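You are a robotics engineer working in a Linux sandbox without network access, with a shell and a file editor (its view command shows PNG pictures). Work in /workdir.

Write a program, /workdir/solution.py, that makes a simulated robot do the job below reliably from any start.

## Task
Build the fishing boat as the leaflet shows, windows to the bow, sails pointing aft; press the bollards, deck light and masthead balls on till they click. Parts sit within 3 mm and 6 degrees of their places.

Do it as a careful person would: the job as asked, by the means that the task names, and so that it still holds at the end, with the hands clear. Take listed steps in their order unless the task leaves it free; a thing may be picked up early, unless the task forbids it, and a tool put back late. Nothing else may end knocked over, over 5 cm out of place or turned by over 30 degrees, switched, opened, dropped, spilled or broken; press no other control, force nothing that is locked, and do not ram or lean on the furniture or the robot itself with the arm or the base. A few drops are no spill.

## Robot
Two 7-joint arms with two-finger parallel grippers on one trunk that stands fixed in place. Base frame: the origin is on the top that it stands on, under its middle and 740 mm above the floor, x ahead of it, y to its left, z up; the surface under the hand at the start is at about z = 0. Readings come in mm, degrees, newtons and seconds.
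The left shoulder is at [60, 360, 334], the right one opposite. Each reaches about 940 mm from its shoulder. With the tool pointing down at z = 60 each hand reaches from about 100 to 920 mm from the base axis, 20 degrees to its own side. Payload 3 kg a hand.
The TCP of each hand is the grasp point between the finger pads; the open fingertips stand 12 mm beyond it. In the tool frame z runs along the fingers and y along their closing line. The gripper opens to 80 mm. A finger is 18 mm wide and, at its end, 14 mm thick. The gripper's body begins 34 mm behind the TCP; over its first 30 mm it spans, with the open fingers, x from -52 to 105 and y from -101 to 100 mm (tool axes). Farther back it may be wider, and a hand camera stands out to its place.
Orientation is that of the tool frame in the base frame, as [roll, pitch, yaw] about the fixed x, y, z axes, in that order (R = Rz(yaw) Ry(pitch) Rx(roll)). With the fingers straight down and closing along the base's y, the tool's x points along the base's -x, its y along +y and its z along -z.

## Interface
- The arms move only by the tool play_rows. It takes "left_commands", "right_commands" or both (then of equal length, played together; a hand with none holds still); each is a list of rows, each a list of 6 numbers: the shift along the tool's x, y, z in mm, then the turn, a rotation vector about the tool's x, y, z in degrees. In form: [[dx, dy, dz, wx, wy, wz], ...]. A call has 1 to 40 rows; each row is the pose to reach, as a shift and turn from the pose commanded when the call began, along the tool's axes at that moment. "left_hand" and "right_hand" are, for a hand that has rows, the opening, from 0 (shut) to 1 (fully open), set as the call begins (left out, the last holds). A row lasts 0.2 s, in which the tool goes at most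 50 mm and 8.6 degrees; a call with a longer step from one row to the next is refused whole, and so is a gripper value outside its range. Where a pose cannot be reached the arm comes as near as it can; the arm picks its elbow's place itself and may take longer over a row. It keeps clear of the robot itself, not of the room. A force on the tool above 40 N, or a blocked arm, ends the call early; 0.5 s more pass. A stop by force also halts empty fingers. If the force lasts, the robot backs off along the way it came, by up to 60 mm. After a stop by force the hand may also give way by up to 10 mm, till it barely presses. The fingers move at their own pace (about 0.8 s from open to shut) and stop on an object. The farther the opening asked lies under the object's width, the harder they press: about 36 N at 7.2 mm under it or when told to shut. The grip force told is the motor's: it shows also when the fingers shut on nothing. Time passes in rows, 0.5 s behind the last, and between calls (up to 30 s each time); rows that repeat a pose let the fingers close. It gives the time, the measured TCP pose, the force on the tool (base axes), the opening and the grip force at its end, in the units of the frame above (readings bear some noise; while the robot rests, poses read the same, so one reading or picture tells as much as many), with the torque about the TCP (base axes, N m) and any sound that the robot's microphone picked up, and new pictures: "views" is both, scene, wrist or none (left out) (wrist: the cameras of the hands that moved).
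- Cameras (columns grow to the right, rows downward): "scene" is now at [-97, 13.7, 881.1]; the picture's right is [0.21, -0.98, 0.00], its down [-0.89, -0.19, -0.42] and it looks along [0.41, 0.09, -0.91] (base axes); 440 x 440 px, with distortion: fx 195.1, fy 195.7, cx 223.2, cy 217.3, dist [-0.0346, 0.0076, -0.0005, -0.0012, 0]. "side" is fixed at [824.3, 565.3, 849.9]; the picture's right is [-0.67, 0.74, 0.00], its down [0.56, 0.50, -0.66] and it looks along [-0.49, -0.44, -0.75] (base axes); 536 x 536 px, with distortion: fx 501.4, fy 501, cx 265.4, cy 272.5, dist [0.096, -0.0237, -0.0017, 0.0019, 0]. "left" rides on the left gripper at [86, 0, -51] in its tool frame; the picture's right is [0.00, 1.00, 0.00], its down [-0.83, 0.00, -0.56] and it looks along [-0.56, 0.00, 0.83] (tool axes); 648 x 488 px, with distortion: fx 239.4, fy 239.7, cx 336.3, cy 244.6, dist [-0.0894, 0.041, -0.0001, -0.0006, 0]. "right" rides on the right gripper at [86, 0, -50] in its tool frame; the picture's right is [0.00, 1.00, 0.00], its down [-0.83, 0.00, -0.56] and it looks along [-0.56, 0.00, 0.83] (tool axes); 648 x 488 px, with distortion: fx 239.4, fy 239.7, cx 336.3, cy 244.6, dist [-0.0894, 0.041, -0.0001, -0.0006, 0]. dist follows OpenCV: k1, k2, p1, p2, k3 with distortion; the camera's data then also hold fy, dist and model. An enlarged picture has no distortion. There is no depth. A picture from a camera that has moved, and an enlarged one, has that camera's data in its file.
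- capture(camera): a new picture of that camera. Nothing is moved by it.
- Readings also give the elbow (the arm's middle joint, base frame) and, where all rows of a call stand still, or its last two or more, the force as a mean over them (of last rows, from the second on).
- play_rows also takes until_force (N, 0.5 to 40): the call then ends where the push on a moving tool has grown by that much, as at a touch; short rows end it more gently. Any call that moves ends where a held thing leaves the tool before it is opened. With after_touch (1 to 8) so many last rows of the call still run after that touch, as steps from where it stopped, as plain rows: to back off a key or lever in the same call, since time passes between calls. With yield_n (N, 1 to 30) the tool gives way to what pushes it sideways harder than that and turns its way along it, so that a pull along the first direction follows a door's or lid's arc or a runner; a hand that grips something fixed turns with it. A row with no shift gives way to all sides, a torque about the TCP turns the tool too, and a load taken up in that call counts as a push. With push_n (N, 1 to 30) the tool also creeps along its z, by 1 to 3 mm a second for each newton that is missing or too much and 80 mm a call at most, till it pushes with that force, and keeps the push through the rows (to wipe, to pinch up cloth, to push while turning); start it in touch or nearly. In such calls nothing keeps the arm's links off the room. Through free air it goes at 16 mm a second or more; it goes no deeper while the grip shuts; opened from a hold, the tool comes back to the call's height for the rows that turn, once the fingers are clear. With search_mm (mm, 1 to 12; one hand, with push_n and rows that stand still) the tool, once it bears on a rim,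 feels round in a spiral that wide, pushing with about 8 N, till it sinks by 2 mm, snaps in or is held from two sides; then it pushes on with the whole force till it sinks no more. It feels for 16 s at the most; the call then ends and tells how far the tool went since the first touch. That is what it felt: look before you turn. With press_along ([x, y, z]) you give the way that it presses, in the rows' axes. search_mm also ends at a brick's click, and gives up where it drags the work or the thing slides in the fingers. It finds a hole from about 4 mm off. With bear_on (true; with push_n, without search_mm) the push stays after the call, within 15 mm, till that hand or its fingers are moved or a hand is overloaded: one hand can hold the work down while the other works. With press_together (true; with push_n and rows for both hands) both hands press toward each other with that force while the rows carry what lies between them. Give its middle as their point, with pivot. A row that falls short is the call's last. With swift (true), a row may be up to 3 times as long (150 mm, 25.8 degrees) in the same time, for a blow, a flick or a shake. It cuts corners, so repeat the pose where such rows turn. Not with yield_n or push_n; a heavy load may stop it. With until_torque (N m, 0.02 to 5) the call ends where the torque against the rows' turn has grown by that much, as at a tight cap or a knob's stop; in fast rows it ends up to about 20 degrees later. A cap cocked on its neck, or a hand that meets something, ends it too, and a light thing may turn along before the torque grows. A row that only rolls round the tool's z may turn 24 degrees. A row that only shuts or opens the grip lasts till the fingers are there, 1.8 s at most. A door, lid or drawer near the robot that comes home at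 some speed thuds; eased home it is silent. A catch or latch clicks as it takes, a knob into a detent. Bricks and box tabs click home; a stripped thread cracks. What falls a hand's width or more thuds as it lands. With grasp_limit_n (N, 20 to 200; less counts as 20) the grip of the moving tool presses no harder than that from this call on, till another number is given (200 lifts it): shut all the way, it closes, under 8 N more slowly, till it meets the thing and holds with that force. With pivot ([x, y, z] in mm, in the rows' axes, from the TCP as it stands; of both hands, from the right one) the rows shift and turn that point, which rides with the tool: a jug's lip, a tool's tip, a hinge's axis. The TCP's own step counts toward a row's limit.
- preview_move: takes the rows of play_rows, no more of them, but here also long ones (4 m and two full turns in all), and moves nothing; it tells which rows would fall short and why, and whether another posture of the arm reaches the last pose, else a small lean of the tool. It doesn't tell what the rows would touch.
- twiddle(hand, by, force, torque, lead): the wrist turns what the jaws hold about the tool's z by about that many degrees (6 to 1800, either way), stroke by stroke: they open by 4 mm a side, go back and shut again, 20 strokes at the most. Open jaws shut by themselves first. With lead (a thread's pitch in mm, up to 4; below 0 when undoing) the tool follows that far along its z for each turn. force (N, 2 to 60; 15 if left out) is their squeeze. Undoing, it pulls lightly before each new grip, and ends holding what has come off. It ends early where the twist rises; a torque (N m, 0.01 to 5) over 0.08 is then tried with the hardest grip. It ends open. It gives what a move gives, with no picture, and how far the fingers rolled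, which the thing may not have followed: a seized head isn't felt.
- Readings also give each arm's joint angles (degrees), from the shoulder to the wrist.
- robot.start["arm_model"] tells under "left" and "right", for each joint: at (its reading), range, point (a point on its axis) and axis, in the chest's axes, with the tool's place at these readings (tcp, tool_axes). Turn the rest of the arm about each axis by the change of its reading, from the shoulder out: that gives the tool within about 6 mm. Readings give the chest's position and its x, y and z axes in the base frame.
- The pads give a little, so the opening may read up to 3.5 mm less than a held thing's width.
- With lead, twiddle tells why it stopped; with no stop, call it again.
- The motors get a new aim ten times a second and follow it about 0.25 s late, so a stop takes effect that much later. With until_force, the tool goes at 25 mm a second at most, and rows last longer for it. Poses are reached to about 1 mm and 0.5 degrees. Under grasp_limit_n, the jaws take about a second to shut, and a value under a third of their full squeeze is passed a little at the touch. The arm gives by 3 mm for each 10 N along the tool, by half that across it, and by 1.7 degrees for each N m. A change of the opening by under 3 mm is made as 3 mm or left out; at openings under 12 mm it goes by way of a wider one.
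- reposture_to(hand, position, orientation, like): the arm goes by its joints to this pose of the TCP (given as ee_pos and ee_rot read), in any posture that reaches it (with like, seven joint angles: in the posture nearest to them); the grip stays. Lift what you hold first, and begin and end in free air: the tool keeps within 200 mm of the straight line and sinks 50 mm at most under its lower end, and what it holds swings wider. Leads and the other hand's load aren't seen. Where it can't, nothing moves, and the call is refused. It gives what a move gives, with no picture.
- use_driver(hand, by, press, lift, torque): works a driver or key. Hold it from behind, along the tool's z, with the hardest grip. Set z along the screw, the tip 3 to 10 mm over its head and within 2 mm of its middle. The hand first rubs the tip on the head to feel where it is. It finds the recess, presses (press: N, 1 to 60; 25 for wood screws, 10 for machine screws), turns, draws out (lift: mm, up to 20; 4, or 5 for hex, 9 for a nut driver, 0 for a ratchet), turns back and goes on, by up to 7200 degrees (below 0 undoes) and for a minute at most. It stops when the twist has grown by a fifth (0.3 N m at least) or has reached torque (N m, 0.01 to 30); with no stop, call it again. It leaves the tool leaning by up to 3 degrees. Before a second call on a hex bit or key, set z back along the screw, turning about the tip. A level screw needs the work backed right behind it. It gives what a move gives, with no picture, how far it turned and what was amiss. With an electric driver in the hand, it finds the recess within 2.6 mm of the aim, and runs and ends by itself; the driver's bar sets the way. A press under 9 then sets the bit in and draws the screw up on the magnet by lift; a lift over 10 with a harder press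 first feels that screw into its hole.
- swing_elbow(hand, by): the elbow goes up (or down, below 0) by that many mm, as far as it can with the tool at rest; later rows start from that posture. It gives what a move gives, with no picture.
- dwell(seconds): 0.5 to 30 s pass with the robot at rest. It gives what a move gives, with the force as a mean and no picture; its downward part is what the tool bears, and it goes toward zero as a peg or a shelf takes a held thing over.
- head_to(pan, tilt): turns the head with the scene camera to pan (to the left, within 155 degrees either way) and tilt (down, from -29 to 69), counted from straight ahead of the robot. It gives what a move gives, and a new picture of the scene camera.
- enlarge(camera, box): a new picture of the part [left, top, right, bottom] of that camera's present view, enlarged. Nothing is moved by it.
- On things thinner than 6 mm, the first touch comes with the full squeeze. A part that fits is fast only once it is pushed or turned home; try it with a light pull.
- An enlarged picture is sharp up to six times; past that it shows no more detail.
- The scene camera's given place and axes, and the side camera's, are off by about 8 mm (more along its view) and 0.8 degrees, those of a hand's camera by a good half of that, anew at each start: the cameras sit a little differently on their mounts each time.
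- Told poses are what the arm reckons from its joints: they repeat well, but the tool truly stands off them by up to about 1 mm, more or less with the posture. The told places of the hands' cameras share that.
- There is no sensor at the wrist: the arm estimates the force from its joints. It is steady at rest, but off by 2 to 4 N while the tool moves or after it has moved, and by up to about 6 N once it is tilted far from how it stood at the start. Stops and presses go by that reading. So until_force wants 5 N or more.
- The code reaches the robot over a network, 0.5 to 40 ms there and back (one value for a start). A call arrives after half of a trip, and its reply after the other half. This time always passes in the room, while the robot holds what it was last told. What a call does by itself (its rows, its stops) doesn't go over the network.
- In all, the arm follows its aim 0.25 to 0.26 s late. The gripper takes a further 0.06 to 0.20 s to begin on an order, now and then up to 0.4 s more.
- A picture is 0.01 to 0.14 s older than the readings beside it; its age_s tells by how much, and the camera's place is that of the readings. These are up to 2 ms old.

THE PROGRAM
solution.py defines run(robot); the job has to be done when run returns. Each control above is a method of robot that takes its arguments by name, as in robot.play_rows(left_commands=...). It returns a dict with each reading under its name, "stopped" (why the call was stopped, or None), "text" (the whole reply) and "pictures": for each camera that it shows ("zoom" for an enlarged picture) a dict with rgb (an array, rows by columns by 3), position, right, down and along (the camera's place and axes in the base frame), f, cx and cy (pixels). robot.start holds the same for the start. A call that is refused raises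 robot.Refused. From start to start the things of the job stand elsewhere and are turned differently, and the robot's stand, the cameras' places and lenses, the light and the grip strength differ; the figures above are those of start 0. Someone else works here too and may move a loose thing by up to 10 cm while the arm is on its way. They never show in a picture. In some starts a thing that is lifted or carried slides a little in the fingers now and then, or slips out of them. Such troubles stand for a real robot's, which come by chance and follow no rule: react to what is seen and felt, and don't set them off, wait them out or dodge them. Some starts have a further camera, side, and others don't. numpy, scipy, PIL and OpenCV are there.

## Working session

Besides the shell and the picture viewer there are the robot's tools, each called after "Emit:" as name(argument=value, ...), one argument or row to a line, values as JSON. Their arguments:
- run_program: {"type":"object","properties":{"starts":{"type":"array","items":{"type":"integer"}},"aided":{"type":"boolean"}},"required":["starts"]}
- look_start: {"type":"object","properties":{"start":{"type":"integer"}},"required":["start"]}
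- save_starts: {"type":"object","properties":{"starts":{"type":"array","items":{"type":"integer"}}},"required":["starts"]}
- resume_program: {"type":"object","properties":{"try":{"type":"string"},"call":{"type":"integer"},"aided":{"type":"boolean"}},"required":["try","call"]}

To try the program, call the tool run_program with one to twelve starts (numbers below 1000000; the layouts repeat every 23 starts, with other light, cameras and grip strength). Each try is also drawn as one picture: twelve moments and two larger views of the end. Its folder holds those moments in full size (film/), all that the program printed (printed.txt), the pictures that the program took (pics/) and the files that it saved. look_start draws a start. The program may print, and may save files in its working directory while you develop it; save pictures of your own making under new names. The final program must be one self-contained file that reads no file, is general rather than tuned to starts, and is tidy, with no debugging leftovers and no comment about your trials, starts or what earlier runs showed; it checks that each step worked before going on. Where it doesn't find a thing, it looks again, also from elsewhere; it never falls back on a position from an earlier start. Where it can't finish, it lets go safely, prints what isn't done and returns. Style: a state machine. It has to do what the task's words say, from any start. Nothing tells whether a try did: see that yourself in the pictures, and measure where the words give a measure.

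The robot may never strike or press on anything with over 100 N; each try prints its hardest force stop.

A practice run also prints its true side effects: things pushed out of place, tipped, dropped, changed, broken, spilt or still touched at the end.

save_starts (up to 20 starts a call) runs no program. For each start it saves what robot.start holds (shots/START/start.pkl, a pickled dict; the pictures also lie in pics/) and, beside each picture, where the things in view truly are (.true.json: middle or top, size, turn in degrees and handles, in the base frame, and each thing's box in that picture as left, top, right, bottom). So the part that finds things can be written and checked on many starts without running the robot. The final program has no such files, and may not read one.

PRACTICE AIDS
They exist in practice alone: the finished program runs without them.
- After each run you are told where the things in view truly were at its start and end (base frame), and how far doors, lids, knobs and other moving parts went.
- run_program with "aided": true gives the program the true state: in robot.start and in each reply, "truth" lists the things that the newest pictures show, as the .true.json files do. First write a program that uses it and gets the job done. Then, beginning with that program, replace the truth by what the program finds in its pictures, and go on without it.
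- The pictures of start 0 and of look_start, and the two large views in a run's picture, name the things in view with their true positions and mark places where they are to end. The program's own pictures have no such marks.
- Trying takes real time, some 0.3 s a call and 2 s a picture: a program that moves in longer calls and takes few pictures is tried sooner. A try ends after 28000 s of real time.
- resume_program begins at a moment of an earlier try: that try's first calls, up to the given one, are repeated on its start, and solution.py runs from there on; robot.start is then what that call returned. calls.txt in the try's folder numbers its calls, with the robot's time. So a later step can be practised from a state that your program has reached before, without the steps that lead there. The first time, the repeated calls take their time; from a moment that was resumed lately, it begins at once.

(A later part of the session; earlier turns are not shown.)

```bash
cd /workdir && sed -n 296,381p src/g_plan.py; cat dev/s4.py | head -40; python3 dev/tt.py 46_1018 0 2000 "green side lamp"; python3 dev/tt.py 46_214 0 2000 "green side lamp";  python3 dev/tt.py 46_222 0 2000 "deckhouse"; for r in 46_1018 46_214; do bash dev/seg.sh $r 0 3000 'BLOCK' | head -2; done; bash dev/seg.sh 46_222 0 3000 'BLOCK|transfer: ASIDE deckh' | head -14 | cut -c1-150
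```

```text
            spot = bare[worth.argmax()]
            found += [(frame(spot, yaw) @ pose, frame(spot, yaw) @ rest, cost + (most - worth.max()) / 5)
                      for pose, rest, cost in ways for yaw in range(0, 360, 30)]
            worth[np.linalg.norm(bare - spot, axis=1) < 110] = -np.inf
        poses, rests = (np.reshape([way[k] for way in found], (-1, 4, 4)) for k in (0, 1))
        return Targets(poses, np.array([way[2] for way in found]), np.full(len(found), APPROACH), rests)

    def placing(self, arm, part, hold, targets, idle=None, near=None, limit=np.inf):
        """The best reach that puts the held part on one of the targets."""
        poses, costs = letting_go(targets.poses @ hold["grip"], hold["width"], targets.aside)
        costs += targets.costs
        some = costs < limit
        costs[some] += self.hand_costs(poses[some], targets.heights[some], hold["width"] + RELEASE_PLAY, [part])
        some = costs < limit
        costs[some] += np.where(self.hand_room(poses[some], 0, hold["width"], [part]) < -0.5, np.inf, 0)
        return self.reach(arm, poses, costs, targets.heights, [part], idle, near, limit)

    def lift(self, part):
        """How far a part has to be lifted to come free."""
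        fitted = [step for step, own in self.world.parts.items() if own is part and part.parent is self.world.hull]
        return max([APPROACH, *(step.slide + HOVER for step in fitted)])

    def square_picks(self, part):
        """The picks that hold a part squarely, in groups of one grip."""
        found = np.concatenate([
            picks(part.kind, like, side, yaw, grid(TILTS, side.holds, span(0.3 * side.length - 4, 8), *[[0]] * 4))
            for like, side, yaw in level_sides(part)] or [np.zeros(0, PICK)])
        found = found[found["sound"]]
        found["cost"] += self.hand_costs(found["tool"], self.lift(part), found["opening"])
        found = found[np.isfinite(found["cost"])]
        grips = np.unique(found["grip"].round(1) + 0.0, axis=0, return_inverse=True)[1].ravel()
        return [found[grips == k] for k in np.unique(grips)]

    def rough_picks(self, part, targets):
        """Picks that are good enough to set a part aside on those targets, in groups; bred from random ones."""
        random, found = np.random.default_rng(0), [np.zeros(0, PICK)]
        sides = level_sides(part)
        for like, side, yaw in sides:
            length, (low, high) = side.length, side.heights
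            bounds = np.array([(-36, low - 5, -length / 2 - 9, 0, -16, -42, -28),
                               (66, high + 8, length / 2 + 9, 1.4, 16, 42, 28)])
            parents = max(12, 200 // len(sides))
            options = random.uniform(*bounds, (30 * parents, 7))
            options[:, 3] *= random.random(len(options))
            options[:, 4:] *= random.random((len(options), 3)) < 0.5
            for scatter in 0.08 * 0.85 ** np.arange(12):
                tried = picks(part.kind, like, side, yaw, options, rough=True)
                room = self.hand_room(tried["tool"], APPROACH, tried["opening"], lean=tried["lean"])
                tried["cost"] += crowding(room)
                found.append(tried[tried["sound"] & (room > -LEEWAY)])
                options = np.repeat(options[np.argsort(tried["cost"])[:parents]], 10, 0)
                change = random.normal(0, scatter, options.shape) * (random.random(options.shape) < 0.5)
                options = np.clip(options + change * np.ptp(bounds, axis=0), *bounds)
        found = np.concatenate(found)
        found = found[np.argsort(found["cost"])]
        found = found[np.sort(np.unique(np.round(7 * found["tool"][:, :3, :3]) + 0.0, axis=0, return_index=True)[1])]
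        outlook = np.full(len(found), np.inf)
        for k in np.unique(targets.poses[:, 2].round(1) + 0.0, axis=0, return_index=True)[1]:
            costs = letting_go(targets.poses[k] @ found["grip"], found["width"], True)[1]
            outlook = np.minimum(outlook, found["cost"] + costs + targets.costs[k])
        found = found[np.argsort(outlook)[:np.isfinite(outlook).sum()]]
        return [found[k:k + 30] for k in range(0, len(found), 30)]

    def transfer(self, part, targets, groups=None):
        """The cheapest way to bring the part to one of the targets, or None."""
        best = None
        groups = sorted(self.square_picks(part) if groups is None else groups, key=lambda group: group["cost"].min())
        rests = {arm: self.idles(arm) for arm in self.world.arms}
        for choice, group, arm in itertools.product(range(4), groups, self.world.arms):
            if choice >= len(rests[arm]) or (choice and best and best.cost < 16):
                continue
            idle = rests[arm][choice]
            base = 2 * choice + self.parking(arm, idle)
            spare = (best.cost if best else np.inf) - base
            if spare < group["cost"].min() + 2 or self.picks_left <= 0:
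                continue
            self.picks_left -= 1
            pick = self.reach(arm, group["tool"], group["cost"], self.lift(part), [part], idle, limit=spare - 1,
                              lean=group["lean"])
            if pick:
                hold = group[pick.index].copy()
                place = self.placing(arm, part, hold, targets, idle, pick.posture, spare - pick.cost)
                if place and pick.cost + place.cost < spare:
                    best = Transfer(part, targets, base + pick.cost + place.cost, hold, pick, place, idle)
        return best

# s4.py RUN:call:part ... : the transfer found from a snapshot
exec(open('/workdir/dev/m2.py').read().split("if __name")[0])
for a in A:
    n,c,name=a.split(':'); b=snap(n+':'+c); s=next(s for s in STEPS if s.name==name); bare=b.scout.cells[b.scout.bare]; t0=time.time()
    b.planner.picks_left=MOST_PICKS
    T=b.planner.fitting(s) or b.planner.staging(b.todo,s,bare)
    _print(a,pp(b.world.parts[s].pose),tr(T).split(' q ')[0],T and ('seat cost %.0f'%T.targets.costs[T.place.index]),'%.0fs'%(time.time()-t0),flush=True)
46_1018 0 green si [190, 363, 9] y37 t0 | 467 green si [189, 364, 75] y37 t0 | 468 green si [142, 426, 9] y43 t0
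46_214 0 green si [156, 272, 9] y-146 t0 | 288 green si [151, 353, 9] y-53 t0
46_222 0 deckhous [209, -266, 13] y116 t0 | 231 deckhous [203, -280, 13] y134 t0 | 248 deckhous [184, -275, 13] y110 t0 | 270 deckhous [175, -290, 13] y128 t0 | 291 deckhous [154, -288, 13] y109 t0 | 309 deckhous [146, -304, 13] y128 t0 | 334 deckhous [143, -304, 13] y113 t0 | 353 deckhous [138, -300, 13] y132 t0
[252] BLOCKED a part slipped in the right hand
[300] BLOCKED a part slipped in the right hand
[259] BLOCKED a part slipped in the left hand
[390] BLOCKED a part slipped in the left hand
[53] transfer: ASIDE deckhouse left cost 8.5 (pick 8.3 place 0.1) w54/72 grip [50.4 0 23.9][0, -1, 0, -5, 0, 10] tilt 11 slant 12/11 q [ 72. 26. 5. 12
[53] transfer: ASIDE deckhouse left cost 8.9 (pick 8.3 place 0.5) w54/72 grip [50.4 0 23.9][0, -1, 0, -5, 0, 10] tilt 11 slant 12/11 q [ 72. 26. 5. 12
[53] transfer: ASIDE deckhouse left cost 8.8 (pick 8.7 place 0.1) w54/73 grip [50.1 0 23.8][0, -1, 0, -5, 0, 13] tilt 6 slant 7/6 q [ 68. 26. 8. 123. 
[66] transfer: ASIDE deckhouse left cost 9.6 (pick 8.8 place 0.1) w54/76 grip [50.2 0 23.4][-1, 2, 0, 6, 1, 13] tilt 6 slant 8/6 q [ 63. 27. 13. 122. 
[66] transfer: ASIDE deckhouse left cost 10 (pick 8.8 place 0.6) w54/76 grip [50.2 0 23.4][-1, 2, 0, 6, 1, 13] tilt 6 slant 8/6 q [ 63. 27. 13. 122. -
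[219] transfer: ASIDE deckhouse left cost 9.9 (pick 8.8 place 0.1) w54/75 grip [51.1 0 24.1][0, 2, 0, 5, 0, 11] tilt 9 slant 10/9 q [ 71. 26. 6. 125. 
[232] BLOCKED the grip missed the part
[233] transfer: ASIDE deckhouse left cost 9.1 (pick 8.7 place 0.4) w54/76 grip [50.3 0 23.2][0, 2, 0, 8, 1, 12] tilt 4 slant 8/4 q [ 45. 31. 31. 121. 
[238] transfer: ASIDE deckhouse left cost 10.6 (pick 10.2 place 0.4) w54/74 grip [-44.8 0 24.2][0, 1, 0, 6, -1, -16] tilt 0 slant 6/0 q [ 33. 55. 50. 
[249] BLOCKED the grip missed the part
[250] transfer: ASIDE deckhouse left cost 10.6 (pick 10 place 0.5) w54/70 grip [-40.6 0 23.5][0, 1, 0, 8, 0, -4] tilt 22 slant 23/22 q [51. 59. 30. 68
[260] transfer: ASIDE deckhouse left cost 10.7 (pick 10.3 place 0.4) w54/76 grip [49.8 0 23.4][-1, 2, 0, 8, 1, 16] tilt 7 slant 9/7 q [ 45. 32. 32. 12
[260] transfer: ASIDE deckhouse left cost 10.7 (pick 10.3 place 0.4) w54/76 grip [49.8 0 23.4][-1, 2, 0, 8, 1, 16] tilt 7 slant 9/7 q [ 45. 32. 32. 12
[260] transfer: ASIDE deckhouse left cost 10.7 (pick 10.3 place 0.4) w54/76 grip [49.8 0 23.4][-1, 2, 0, 8, 1, 16] tilt 7 slant 9/7 q [ 45. 32. 32. 12
```

```bash
cd /workdir && for d in runs/0[34]*; do s=${d#*start}; if [ $((s%23)) = 15 ] && [ -f $d/log.txt ]; then echo $d; grep -B1 -E "== approach deckhouse" $d/log.txt | grep -E "^\s*\[" | grep -c approach; grep -E "transfer: ASIDE deckhouse" $d/log.txt | tail -1 | sed 's/  */ /g' | cut -c1-140; fi; done; bash dev/seg.sh 46_222 219 233 | cut -c1-170; python3 dev/n18.py 46_222:226 46_222:228 46_222:230 46_222:238 46_222:247; grep -l "grip missed" runs/0[34]*/log.txt | tr '\n' ' '
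```

```text
runs/030_start15
6
[236] transfer: ASIDE deckhouse left cost 10.1 (pick 9.4 place 0.7) w54/72 grip [-43.4 -0. 23.9][0, 1, 0, 9, -1, -8] tilt 21 slant 22/21 q [
runs/031_start61
4
[210] transfer: ASIDE deckhouse left cost 10.5 (pick 10.0 place 0.6) w54/69 grip [-47. -0. 23.4][0, 0, 0, 7, 0, 0] tilt 26 slant 27/26 q [59
runs/034_start15
5
[230] transfer: ASIDE deckhouse left cost 10.5 (pick 10.0 place 0.5) w54/71 grip [-35.2 0. 25. ][0, 1, 0, 12, -1, -6] tilt 26 slant 27/26 q 
runs/037_start153
0
[69] transfer: ASIDE deckhouse left cost 11.3 (pick 9.8 place 0.7) w54/75 grip [46.8 0. 22.8][0, 2, 0, 10, 1, 14] tilt 12 slant 14/12 q [ 61
runs/038_start176
0
[68] transfer: ASIDE deckhouse left cost 11.2 (pick 9.9 place 0.7) w54/74 grip [46.8 0. 24. ][0, 1, 0, 6, 0, 14] tilt 12 slant 13/12 q [ 70.
runs/043_start199
4
[312] transfer: ASIDE deckhouse left cost 10.4 (pick 9.9 place 0.6) w54/73 grip [-46.8 0. 23.1][0, 3, 0, 6, 0, 0] tilt 25 slant 25/25 q [53.
runs/044_start199
0
runs/046_start222
15
[366] transfer: ASIDE deckhouse right cost 40.9 (pick 36.8 place 3.3) w54/80 grip [-53.6 0. 22.4][1, 2, 1, 29, 1, -22] tilt 57 slant 57/57 q
[219] measure_fitted: 1 cover 0.91 share 0.53 off [-0.18, 0.11, 0.3] [0, -0.2, 0.2]
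[219] == plan deckhouse t=295 m324
[219] transfer: NONE
[219] transfer: ASIDE deckhouse left cost 9.9 (pick 8.8 place 0.1) w54/75 grip [51.1 0 24.1][0, 2, 0, 5, 0, 11] tilt 9 slant 10/9 q [ 71. 26. 6. 125. 1. 20. -1.] -> [ 64.
[219] transfer: right cost 7.4 (pick 4.5 place 2.9) w54/66 grip [-8. 0 29.] tilt 0 slant 0/0 q [ 21. -5. -1. 168. 0 17. 80.] -> [ 67. 12. -3. 125. 1. 42. -8.] z 91 idle 0
[219] == approach deckhouse t=295 m324
[224] l rows1 [0. 0 0. 0 0. 0.] left_hand=0.94 -> [190.6, -218.7, 99.6] F [-0.6, 0.9, 0.2] w 75.0 0
[226] find_again: (208.65 -264.87 0.00 | yaw 115.9 lean 0)
[226] == take deckhouse t=313 m324
[227] l rows4 [ 7.2 0.4 39.7 -0.1 0 -0.3] uf=10 -> [188.8, -218.5, 59.6] F [-2.2, 1.8, 0.1] w 75.0 0.2
[228] triangulate: 2 (208.64 -264.86 0.01 | yaw 115.9 lean 0) [-39.8, 11.23, 66.45]
[229] l rows8 [ 5.7 1.8 35. 0 -0.1 0.1] uf=10 -> [188.8, -218.4, 23.7] F [-1.5, 0.7, 2.3] w 75.0 0
[230] triangulate: 3 (209.01 -265.63 -0.37 | yaw 115.9 lean 0) [-46.58, 9.53, 31.61]
[231] l rows1 [0. 0 0. 0 0. 0.] left_hand=0 -> [189.0, -218.4, 23.8] F [-1.3, 0.7, 2.0] w 0 26.9
[232] l rows1 [0. 0 0. 0 0. 0.] left_hand=0.94 -> [189.0, -218.3, 23.7] F [-1.4, 0.6, 2.1] w 75.0 0
[232] BLOCKED the grip missed the part
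[232] == recover deckhouse t=320 m324
[233] l rows7 [-12.4 -3.9 -74.7 0 0. 0 ] -> [189.3, -219.2, 99.5] F [-0.8, -0.1, 1.5] w 75.0 0
[233] == search deckhouse t=323 m324
[233] == plan deckhouse t=323 m324
[233] transfer: NONE
[233] transfer: ASIDE deckhouse left cost 9.1 (pick 8.7 place 0.4) w54/76 grip [50.3 0 23.2][0, 2, 0, 8, 1, 12] tilt 4 slant 8/4 q [ 45. 31. 31. 121. -16. 29. 8.] -> [ 60
[233] transfer: right cost 8.4 (pick 4.7 place 2.7) w54/66 grip [ 8. 0 29.] tilt 0 slant 0/0 q [ 25. -4. -3. 168. -1. 17. -67.] -> [ 67. 12. -3. 125. 1. 42. -8.] z 91 idl
[233] == approach deckhouse t=323 m324
runs/030_start12/log.txt runs/030_start14/log.txt runs/030_start15/log.txt runs/030_start16/log.txt runs/031_start61/log.txt runs/031_start62/log.txt runs/031_start63/log.txt runs/031_start64/log.txt runs/034_start15/log.txt runs/035_start3/log.txt runs/035_start73/log.txt runs/036_start3/log.txt runs/037_start149/log.txt runs/038_start164/log.txt runs/043_start187/log.txt runs/043_start195/log.txt runs/043_start199/log.txt runs/043_start203/log.txt runs/044_start203/log.txt runs/046_start1015/log.txt runs/046_start222/log.txt 
```

View /workdir/v/a.png

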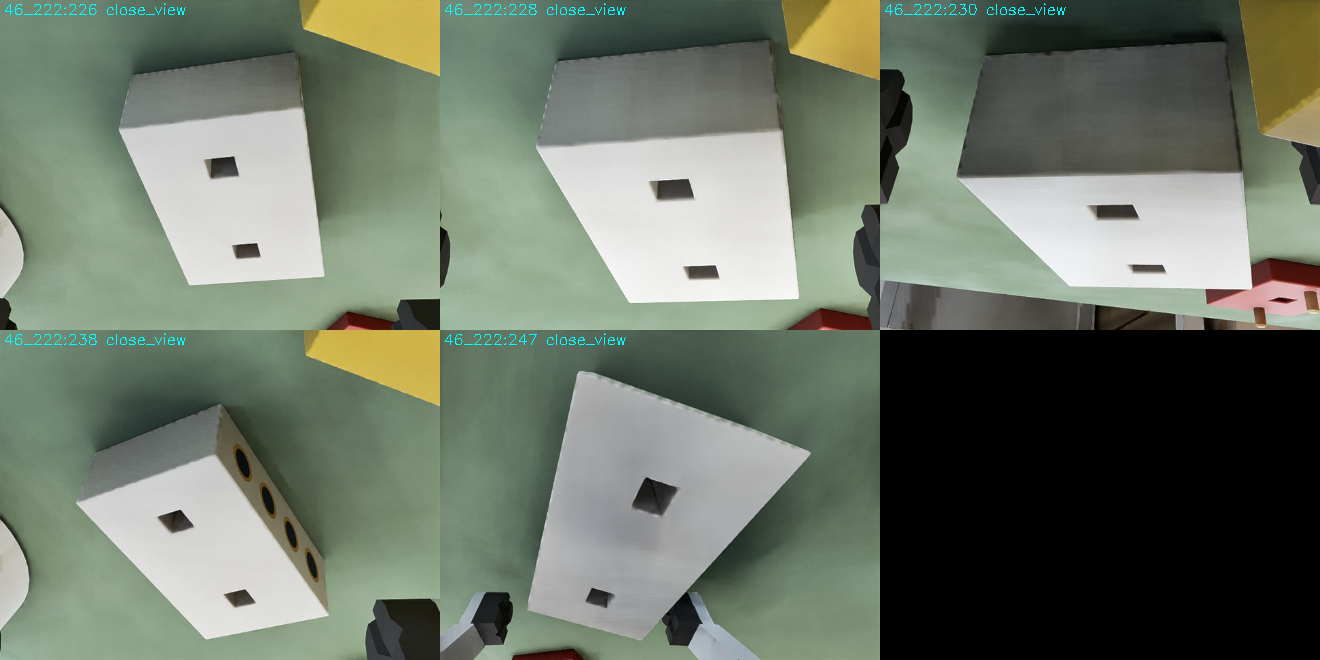

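```bash
cd /workdir && cat > dev/u19.py <<'EOF'
import re,glob,collections,sys
# outcomes of the takes whose fingers stood off a square grip: the part in the tool frame at the last look
rows=[]
for f in sorted(glob.glob('/workdir/runs/0[345]*/log.txt')):
    if int(f.split('/')[-2][:3])<int(sys.argv[1]): continue
    L=open(f).read().split('\n'); T=[]
    for i,l in enumerate(L):
        if '== plan' in l: T=[]
        m=re.search(r'transfer: ASIDE (.*?) (left|right) cost ([\d.]+) .* (w\d+)/\d+ grip (\[.*?\])(\[.*?\]) tilt (\d+)',l)
        if m: T.append(m)
        if '== take' in l and T:
            nxt=' '.join(L[i:i+60]); nxt=nxt[:nxt.find('== plan')]
            res='MISS' if 'grip missed' in nxt else 'slip' if 'slipped' in nxt else 'ok' if 'set_aside' in nxt else 'block' if 'BLOCKED' in nxt else None
            if res and len(T)==1 or res=='MISS':
                m=T[0]; rows.append((m[1],m[4],res,re.sub(r'\s+',' ',m[5]),m[6],m[7],f.split('/')[-2][1:].replace('start','')+':'+re.search(r'\[(\d+)\]',l)[1]))
for r in sorted(rows):
    if re.search(sys.argv[2],r[0]+r[2]) and (r[4]!='[0, 0, 0, 0, 0, 0]' or r[2]=='MISS'): print(*r)
EOF
python3 dev/u19.py 34 'deckh|fish|wheelh|roof|MISS' | sed 's/, /,/g'
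```

```text
cabin roof w46 ok [ 0. 5.8 15.6] [0,-1,0,1,0,-2] 21 43_185:353
cabin roof w46 ok [-0. -0.9 15.4] [0,1,0,0,0,0] 17 37_150:327
cabin roof w46 slip [-0. -1.9 15.6] [0,0,0,0,0,1] 23 43_197:266
cabin roof w58 ok [-7.1 -0. 1.3] [0,0,0,5,0,30] 154 38_175:349
deckhouse w54 MISS [-42.1 0. 22.9] [-1,-2,0,-14,2,-20] 13 35_3:195
deckhouse w54 MISS [-44.4 0. 23.2] [0,-1,0,-13,2,-20] 13 43_187:202
deckhouse w54 MISS [-44.8 0. 24.2] [0,1,0,6,-1,-16] 0 46_222:243
deckhouse w54 MISS [-50. 0. 22.6] [0,1,0,14,-1,-15] 27 46_222:286
deckhouse w54 MISS [-52. 0. 20.6] [0,2,1,31,0,-21] 56 46_222:328
deckhouse w54 MISS [46.6 0. 23.7] [0,0,0,3,-1,29] 14 46_1015:227
deckhouse w54 MISS [49.6 0. 23.9] [0,1,0,10,0,26] 17 38_164:186
deckhouse w54 MISS [49.7 0. 24.3] [0,1,0,3,0,17] 5 34_15:219
deckhouse w54 MISS [49.8 -0. 23.4] [-1,2,0,8,1,16] 7 46_222:265
deckhouse w54 MISS [50. 0. 22.7] [0,2,0,11,1,16] 19 46_222:304
deckhouse w54 MISS [50.4 0. 24.2] [0,-1,0,-9,0,29] 19 36_3:200
deckhouse w54 MISS [51. 0. 24.2] [0,1,0,4,0,15] 5 43_199:301
deckhouse w54 MISS [51.1 0. 24.1] [0,2,0,5,0,11] 9 46_222:226
deckhouse w54 MISS [52.1 0. 22.2] [1,-3,1,-30,1,22] 57 46_222:348
deckhouse w54 ok [-10.4 0. 25.9] [-1,-1,0,-9,1,-32] 12 46_214:283
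deckhouse w54 ok [-22.5 0. 23.1] [0,1,0,12,-1,-6] 21 38_164:204
deckhouse w54 ok [-35.2 0. 25. ] [0,1,0,12,-1,-6] 26 34_15:236
deckhouse w54 ok [-46.8 0. 23.1] [0,3,0,6,0,0] 25 43_199:318
deckhouse w54 ok [10.5 0. 25.5] [0,-1,0,-3,0,2] 0 43_203:220
deckhouse w54 ok [13.8 0. 24.2] [0,-1,0,-4,0,7] 5 37_157:221
deckhouse w54 ok [16.7 0. 23.5] [0,-2,0,-6,0,3] 5 35_19:216
deckhouse w54 ok [48.8 0. 23.7] [0,-1,0,2,0,8] 13 43_187:225
deckhouse w54 slip [-47.9 0. 24. ] [0,0,0,10,0,-6] 44 46_1015:204
orange fish load w44 ok [-16.6 -0. 18.6] [0,0,0,2,0,0] 89 46_218:201
orange sail w51 MISS [-15.9 -14.1 71.4] [0,-1,0,-10,1,-17] 97 37_149:489
orange sail w51 MISS [-16.8 -8.4 70.4] [0,0,0,0,0,0] 99 37_149:523
orange sail w51 MISS [-16.8 -8.6 70.2] [0,0,0,-2,0,-6] 90 43_195:716
orange sail w51 MISS [-16.8 -9.6 67.7] [0,1,0,10,0,-11] 128 37_149:508
orange sail w51 MISS [-17. -9.2 70.5] [-1,-3,-1,11,0,-23] 115 43_195:700
orange sail w51 MISS [-17.1 -8.1 70.9] [0,0,0,0,0,-3] 90 43_195:901
orange sail w51 MISS [-17.1 9.6 71.3] [0,1,0,0,0,0] 84 43_199:767
teal fish load w32 ok [ -0. -21.9 23.6] [0,0,0,1,0,0] 19 34_64:194
teal fish load w32 ok [ -0. -22.3 23. ] [0,0,0,4,0,0] 20 36_133:202
teal fish load w32 ok [ -0. -24.7 22.6] [0,0,0,0,0,3] 18 46_225:174
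teal fish load w32 ok [ 0. -24.6 23. ] [0,-1,0,0,0,0] 6 37_150:194
teal fish load w32 ok [ 0. -9.3 24.4] [0,1,0,0,0,0] 5 36_115:203
teal fish load w32 ok [-0. -8.2 23.9] [0,1,0,1,0,-1] 4 38_161:255
teal fish load w32 ok [-0. -9.2 23.7] [0,1,0,1,0,-2] 1 46_1012:203
teal fish load w32 ok [-0. 1.5 24.8] [0,-1,0,-2,0,2] 5 34_77:229
teal fish load w32 ok [-0. 2.6 25.2] [0,0,0,-1,0,1] 7 37_146:231
teal fish load w32 slip [ 0. -8.5 23.5] [0,0,0,0,0,-1] 5 38_161:230
teal fish load w32 slip [ 0. -9.4 24.2] [0,1,0,1,0,0] 5 46_1012:178
teal fish load w44 MISS [-3.7 -0. 15.5] [0,2,0,1,0,2] 113 35_73:202
wheelhouse w40 ok [ -0. -22.4 27.3] [0,0,0,-2,0,-11] 23 34_77:341
wheelhouse w40 ok [ 0. -4.5 26.1] [0,2,0,2,0,6] 25 37_146:320
wheelhouse w40 ok [-0. -1.8 25.6] [0,-2,0,-2,0,1] 16 36_129:257
wheelhouse w40 ok [-0. -4.3 27.9] [0,-2,0,-2,0,4] 15 38_175:275
wheelhouse w40 slip [ 0. 0.7 26.1] [0,0,0,1,0,2] 16 34_77:323
wheelhouse w46 ok [ 1.9 -0. 27.8] [0,4,0,4,0,-1] 6 36_96:282
wheelhouse w46 ok [-0.9 0. 26.5] [0,2,0,5,0,6] 8 36_73:246
wheelhouse w46 slip [-0.9 0. 26.5] [0,2,0,5,0,6] 8 34_73:264
wheelhouse w46 slip [-0.9 0. 26.5] [0,2,0,5,0,6] 8 35_73:318
white sail w39 MISS [-10.5 9.1 59.5] [0,0,0,3,-1,-38] 91 43_203:609
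white sail w39 MISS [-11. 7.7 60.3] [0,0,0,0,0,0] 94 43_203:646
```

```bash
cd /workdir && python3 - <<'EOF'
import sys; sys.path.insert(0,'dev'); from ed import *
sub('g_plan.py','''    for inwards in (-3, 0, 3) if reach else (0,):
        along = np.clip(grips[:, 0, 3:] + inwards, -reach, reach)
''','''    for inwards in (-3, 0, 3):
        along = np.clip(grips[:, 0, 3] + inwards, -reach, reach)[:, None]
''')
sub('g_plan.py','''    overlap, pinch = (pad_overlaps(inverse(like @ axes) @ higher_pad, max(length / 2 - 2, reach), heights)
''','''    flank = length / 2 - 2 - width / 100 * np.abs(skew) - 0.3 * np.abs(shift)   # its end swings away as it lines up
    overlap, pinch = (pad_overlaps(inverse(like @ axes) @ higher_pad, np.maximum(flank, reach), heights)
''')
sub('g_plan.py','''    spinning = 0 if length else np.maximum(np.abs(skew) - 15, 0)        # a round part may spin out of line instead
''','''    spinning = np.maximum(np.abs(offset) - flank - 2 if length else np.abs(skew) - 15, 0)   # it may spin out instead
''')
EOF
python3 build.py dev/tail.py; for r in 46_222 46_1015 43_187 43_199 38_164; do grep -E "== plan deckhouse" runs/0${r%_*}_start${r#*_}/log.txt | head -3 | cut -d' ' -f1 | tr '\n' ' '; echo $r; done
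```

```text
[219] [233] [238] 46_222
[197] [221] [234] 46_1015
[194] [209] [219] 43_187
[293] [308] [312] 43_199
[178] [193] [197] 38_164
```

```bash
cd /workdir && (python3 dev/s4.py 46_222:219:deckhouse 46_222:238:deckhouse 43_199:293:deckhouse 34_15:211:deckhouse 2>&1 | cut -c1-200 &  python3 dev/s4.py 46_1015:197:deckhouse 46_1015:221:deckhouse 43_187:194:deckhouse 38_164:178:deckhouse 2>&1 | cut -c1-200; wait); python3 dev/m2.py 46_222:219 43_187:194
```

```text
46_222:219:deckhouse (210.78 -265.69 -0.00 | yaw 115.7 lean 0.0) ASIDE deckhouse left cost 11.0 (pick 10.0 place 0.1) w54/76 grip [34.7  0.  24.9][0, 2, 0, 8, 1, 17] tilt 12 slant 13/12 seat cost 0 9s
46_222:238:deckhouse (202.92 -278.91 -0.00 | yaw 133.9 lean 0.0) ASIDE deckhouse left cost 10.4 (pick 9.7 place 0.6) w54/70 grip [-43.6   0.   23.3][0, 1, 0, 5, 0, -3] tilt 26 slant 27/26 seat cost 0 
43_199:293:deckhouse (207.85 -266.68 0.00 | yaw 115.7 lean 0.0) ASIDE deckhouse left cost 12.4 (pick 10.9 place 0.2) w54/77 grip [32.6  0.  24.4][0, 1, 0, 5, 0, 22] tilt 13 slant 13/13 seat cost 0 8s
34_15:211:deckhouse (207.64 -267.35 -0.00 | yaw 115.5 lean 0.0) ASIDE deckhouse left cost 12.7 (pick 11.1 place 0.2) w54/76 grip [34.6  0.  25.7][0, 1, 0, 3, 0, 21] tilt 11 slant 11/11 seat cost 0 8s
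46_1015:197:deckhouse (216.03 -316.35 0.00 | yaw 109.2 lean 0.0) ASIDE deckhouse right cost 15.7 (pick 15.0 place 0.7) w54/76 grip [-28.3   0.   22.7][0, 1, 0, 19, -1, -12] tilt 45 slant 45/45 seat co
46_1015:221:deckhouse (213.20 -316.42 0.00 | yaw 104.5 lean 0.0) ASIDE deckhouse left cost 14.6 (pick 14.0 place 0.6) w54/80 grip [27.8  0.  23.9][0, 1, 0, 8, -1, 33] tilt 17 slant 18/17 seat cost 0 9
43_187:194:deckhouse (216.87 -315.92 0.00 | yaw 109.2 lean 0.0) ASIDE deckhouse left cost 16.6 (pick 14.5 place 0.5) w54/80 grip [-26.5   0.   24. ][-1, -3, 1, -18, 2, -22] tilt 20 slant 22/20 seat co
38_164:178:deckhouse (217.56 -314.86 0.00 | yaw 109.4 lean 0.0) ASIDE deckhouse left cost 16.1 (pick 14.2 place 0.4) w54/80 grip [-25.8   0.   24.2][-1, -2, 0, -19, 2, -22] tilt 21 slant 23/21 seat co
```

```bash
cd /workdir && ls -t v | head -3; tail -12 dev/m2.py | cut -c1-220
```

```text
a.png
c.png
b.png
    b.scout.bare=np.unpackbits(np.frombuffer(bytes.fromhex(d['bare']),np.uint8))[:len(b.scout.bare)]>0
    b.todo=[s for s in STEPS if s.name not in d['done']]; b.snap=d
    return b
def plan_view(b,label,extra=(),S=0.5):
    W=b.world; im=np.full((int(800*S),int(1000*S),3),255,np.uint8)
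    px=lambda P:np.c_[(680-P[:,1])*S,(740-P[:,0])*S].astype(np.int32)
    for shape,pose,col in [(t.shape,t.pose,(0,0,0) if t not in W.parts.values() else (200,0,0) if t.parent else (0,0,255)) for t in W.things([W.head])]+list(extra):
        for s in shape.solids: cv2.polylines(im,[cv2.convexHull(px(carry(pose,s.reshape(-1,3))))],True,col,1)
    cv2.rectangle(im,*map(tuple,px(W.table).tolist()),(0,150,0),1); cv2.putText(im,label,(5,15),0,0.5,(0,0,0),1)
    return im
if __name__=='__main__':
    cv2.imwrite('v/a.png',np.hstack([plan_view(snap(a),a) for a in A]))
```

```bash
cd /workdir && cat > dev/u20.py <<'EOF'
import re,glob,collections,sys
# troubles by layout, on steps during which nothing slipped before
D=collections.defaultdict(list); N=collections.Counter()
for f in sorted(glob.glob('/workdir/runs/0[3-9]*/log.txt')):
    r,s=f.split('/')[-2].split('_start'); 
    if int(r)<int(sys.argv[1]) or int(r) in(44,47): continue
    N[int(s)%23]+=1; slipped=set(); step=''; seen=set()
    for l in open(f):
        m=re.search(r'== (\w+) (.*?) t=',l)
        if m: step=m[2]
        m=re.search(r'\[(\d+)\]\s+BLOCKED (.*)',l)
        if m:
            if 'slipped' in m[2]: slipped.add(step)
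            elif step not in slipped and (step,m[2][:18]) not in seen: seen.add((step,m[2][:18])); D[int(s)%23,step,m[2][:42]].append(f'{int(r)}_{s}:{m[1]}')
for k,v in sorted(D.items()): print(f'L{k[0]}({N[k[0]]})',k[1],'-',k[2],*v)
EOF
python3 dev/u20.py 35
```

```text
L0(4) deck light - the fingers didn't get round the part 48_230:401
L0(4) deck light - the part is not where it was 48_230:373
L0(4) deckhouse - a part is nowhere to be seen 48_230:109
L0(4) smokestack - the part is not where it was 48_230:183
L0(4) winch drum - a part is nowhere to be seen 38_161:98
L1(4) orange fish load - the fingers didn't get round the part 43_185:150
L1(4) winch drum - the part is not where it was 36_116:73
L3(8) deckhouse - something lies where the part was to be se 38_164:215
L3(8) deckhouse - the grip missed the part 35_3:201 36_3:206 38_164:192 43_187:208
L3(8) green side lamp - no way to bring the green side lamp to its 35_3:451 36_3:496 38_164:493 43_187:497 46_1015:499
L3(8) green side lamp - something is in the way over the green sid 35_3:954
L3(8) green side lamp - the green side lamp doesn't go on 35_3:739
L3(8) port bollard - the part is not where it was 36_3:78
L3(8) teal fish load - the part is not where it was 35_3:161 46_1015:171
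L4(6) deck light - no way to bring the deck light to its plac 35_73:414
L4(6) orange fish load - the part is not where it was 35_96:251 36_96:172
L4(6) red side lamp - a part is nowhere to be seen 36_96:655
L4(6) red side lamp - no free way for the right arm 46_211:457
L4(6) red side lamp - the fingers didn't get round the part 46_211:419
L5(4) deck light - the fingers didn't get round the part 43_189:577
L5(4) deck light - the part is not where it was 43_189:551
L7(3) green side lamp - no way to bring the green side lamp to its 46_214:520
L7(3) port bollard - a part is nowhere to be seen 43_191:291
L8(1) red side lamp - the fingers didn't get round the part 37_146:504
L9(5) port bollard - the part is not where it was 43_193:134
L9(5) winch drum - the fingers didn't get round the part 43_193:69 46_216:106
L10(2) winch drum - the part is not where it was 38_171:62
L11(4) starboard bollard - the part is not where it was 35_11:122
L12(2) orange fish load - the part is not where it was 35_12:153
L12(2) starboard bollard - the part is not where it was 37_150:135
L13(4) aft masthead ball - the part is not where it was 36_128:602
L13(4) port bollard - the part is not where it was 46_220:88
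L15(4) deckhouse - the grip missed the part 43_199:307 46_222:232
L17(4) winch drum - the hull, the rack or the leaflet is not t 43_201:48
L18(3) mast collar - the part is not where it was 38_179:557
L19(3) winch drum - the part is not where it was 35_19:63
L20(2) cabin roof - the part is not where it was 35_20:337
L21(3) aft mast - the aft mast doesn't go on 35_21:683
L21(3) aft masthead ball - the right arm stopped on its way: stopped  35_21:1907
L22(2) mast collar - no free way for the left arm 35_22:489
L22(2) mast collar - the fingers didn't get round the part 35_22:488
```

```bash
cd /workdir && ls && cat dev/opt.py && ls bak && wc -l src/*.py && df -h . | tail -1
```

```text
bak
build.py
dev
mont.py
pics
runs
shots
solution.py
src
start0
v
OPT['only']=['deckhouse','smokestack','wheelhouse','cabin roof','deck light','red side lamp','green side lamp']
_lg=Builder.let_go; NUDGED=set()
def _let_go(b):
    if b.step.on is CABIN_ROOF and b.step not in NUDGED:
        NUDGED.add(b.step); say('NUDGE')
        b.hand.glide(shifted(b.hand.pose, 3.0*b.world.hull.pose[:3,0]),1,until_force=6)
    return _lg(b)
Builder.let_go=_let_go
g_plan_with_shove.py
solution_039.py
solution_045.py
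src_0
src_1
src_10
src_11
src_12
src_13
src_14
src_14pre
src_15
src_15shove
src_16
src_17
src_18
src_19
src_2
src_20
src_21
src_22
src_23
src_24
src_25
src_26
src_3
src_4
src_5
src_6
src_7
src_8
src_9
   104 src/a_geometry.py
   151 src/b_shapes.py
   256 src/c_vision.py
   224 src/d_kit.py
   173 src/e_arm.py
   261 src/f_world.py
   468 src/g_plan.py
   237 src/h_hand.py
    22 src/head.py
   628 src/i_scout.py
   613 src/j_builder.py
  3137 total
/dev/vda        252G  7.7G   74G  10% /
```

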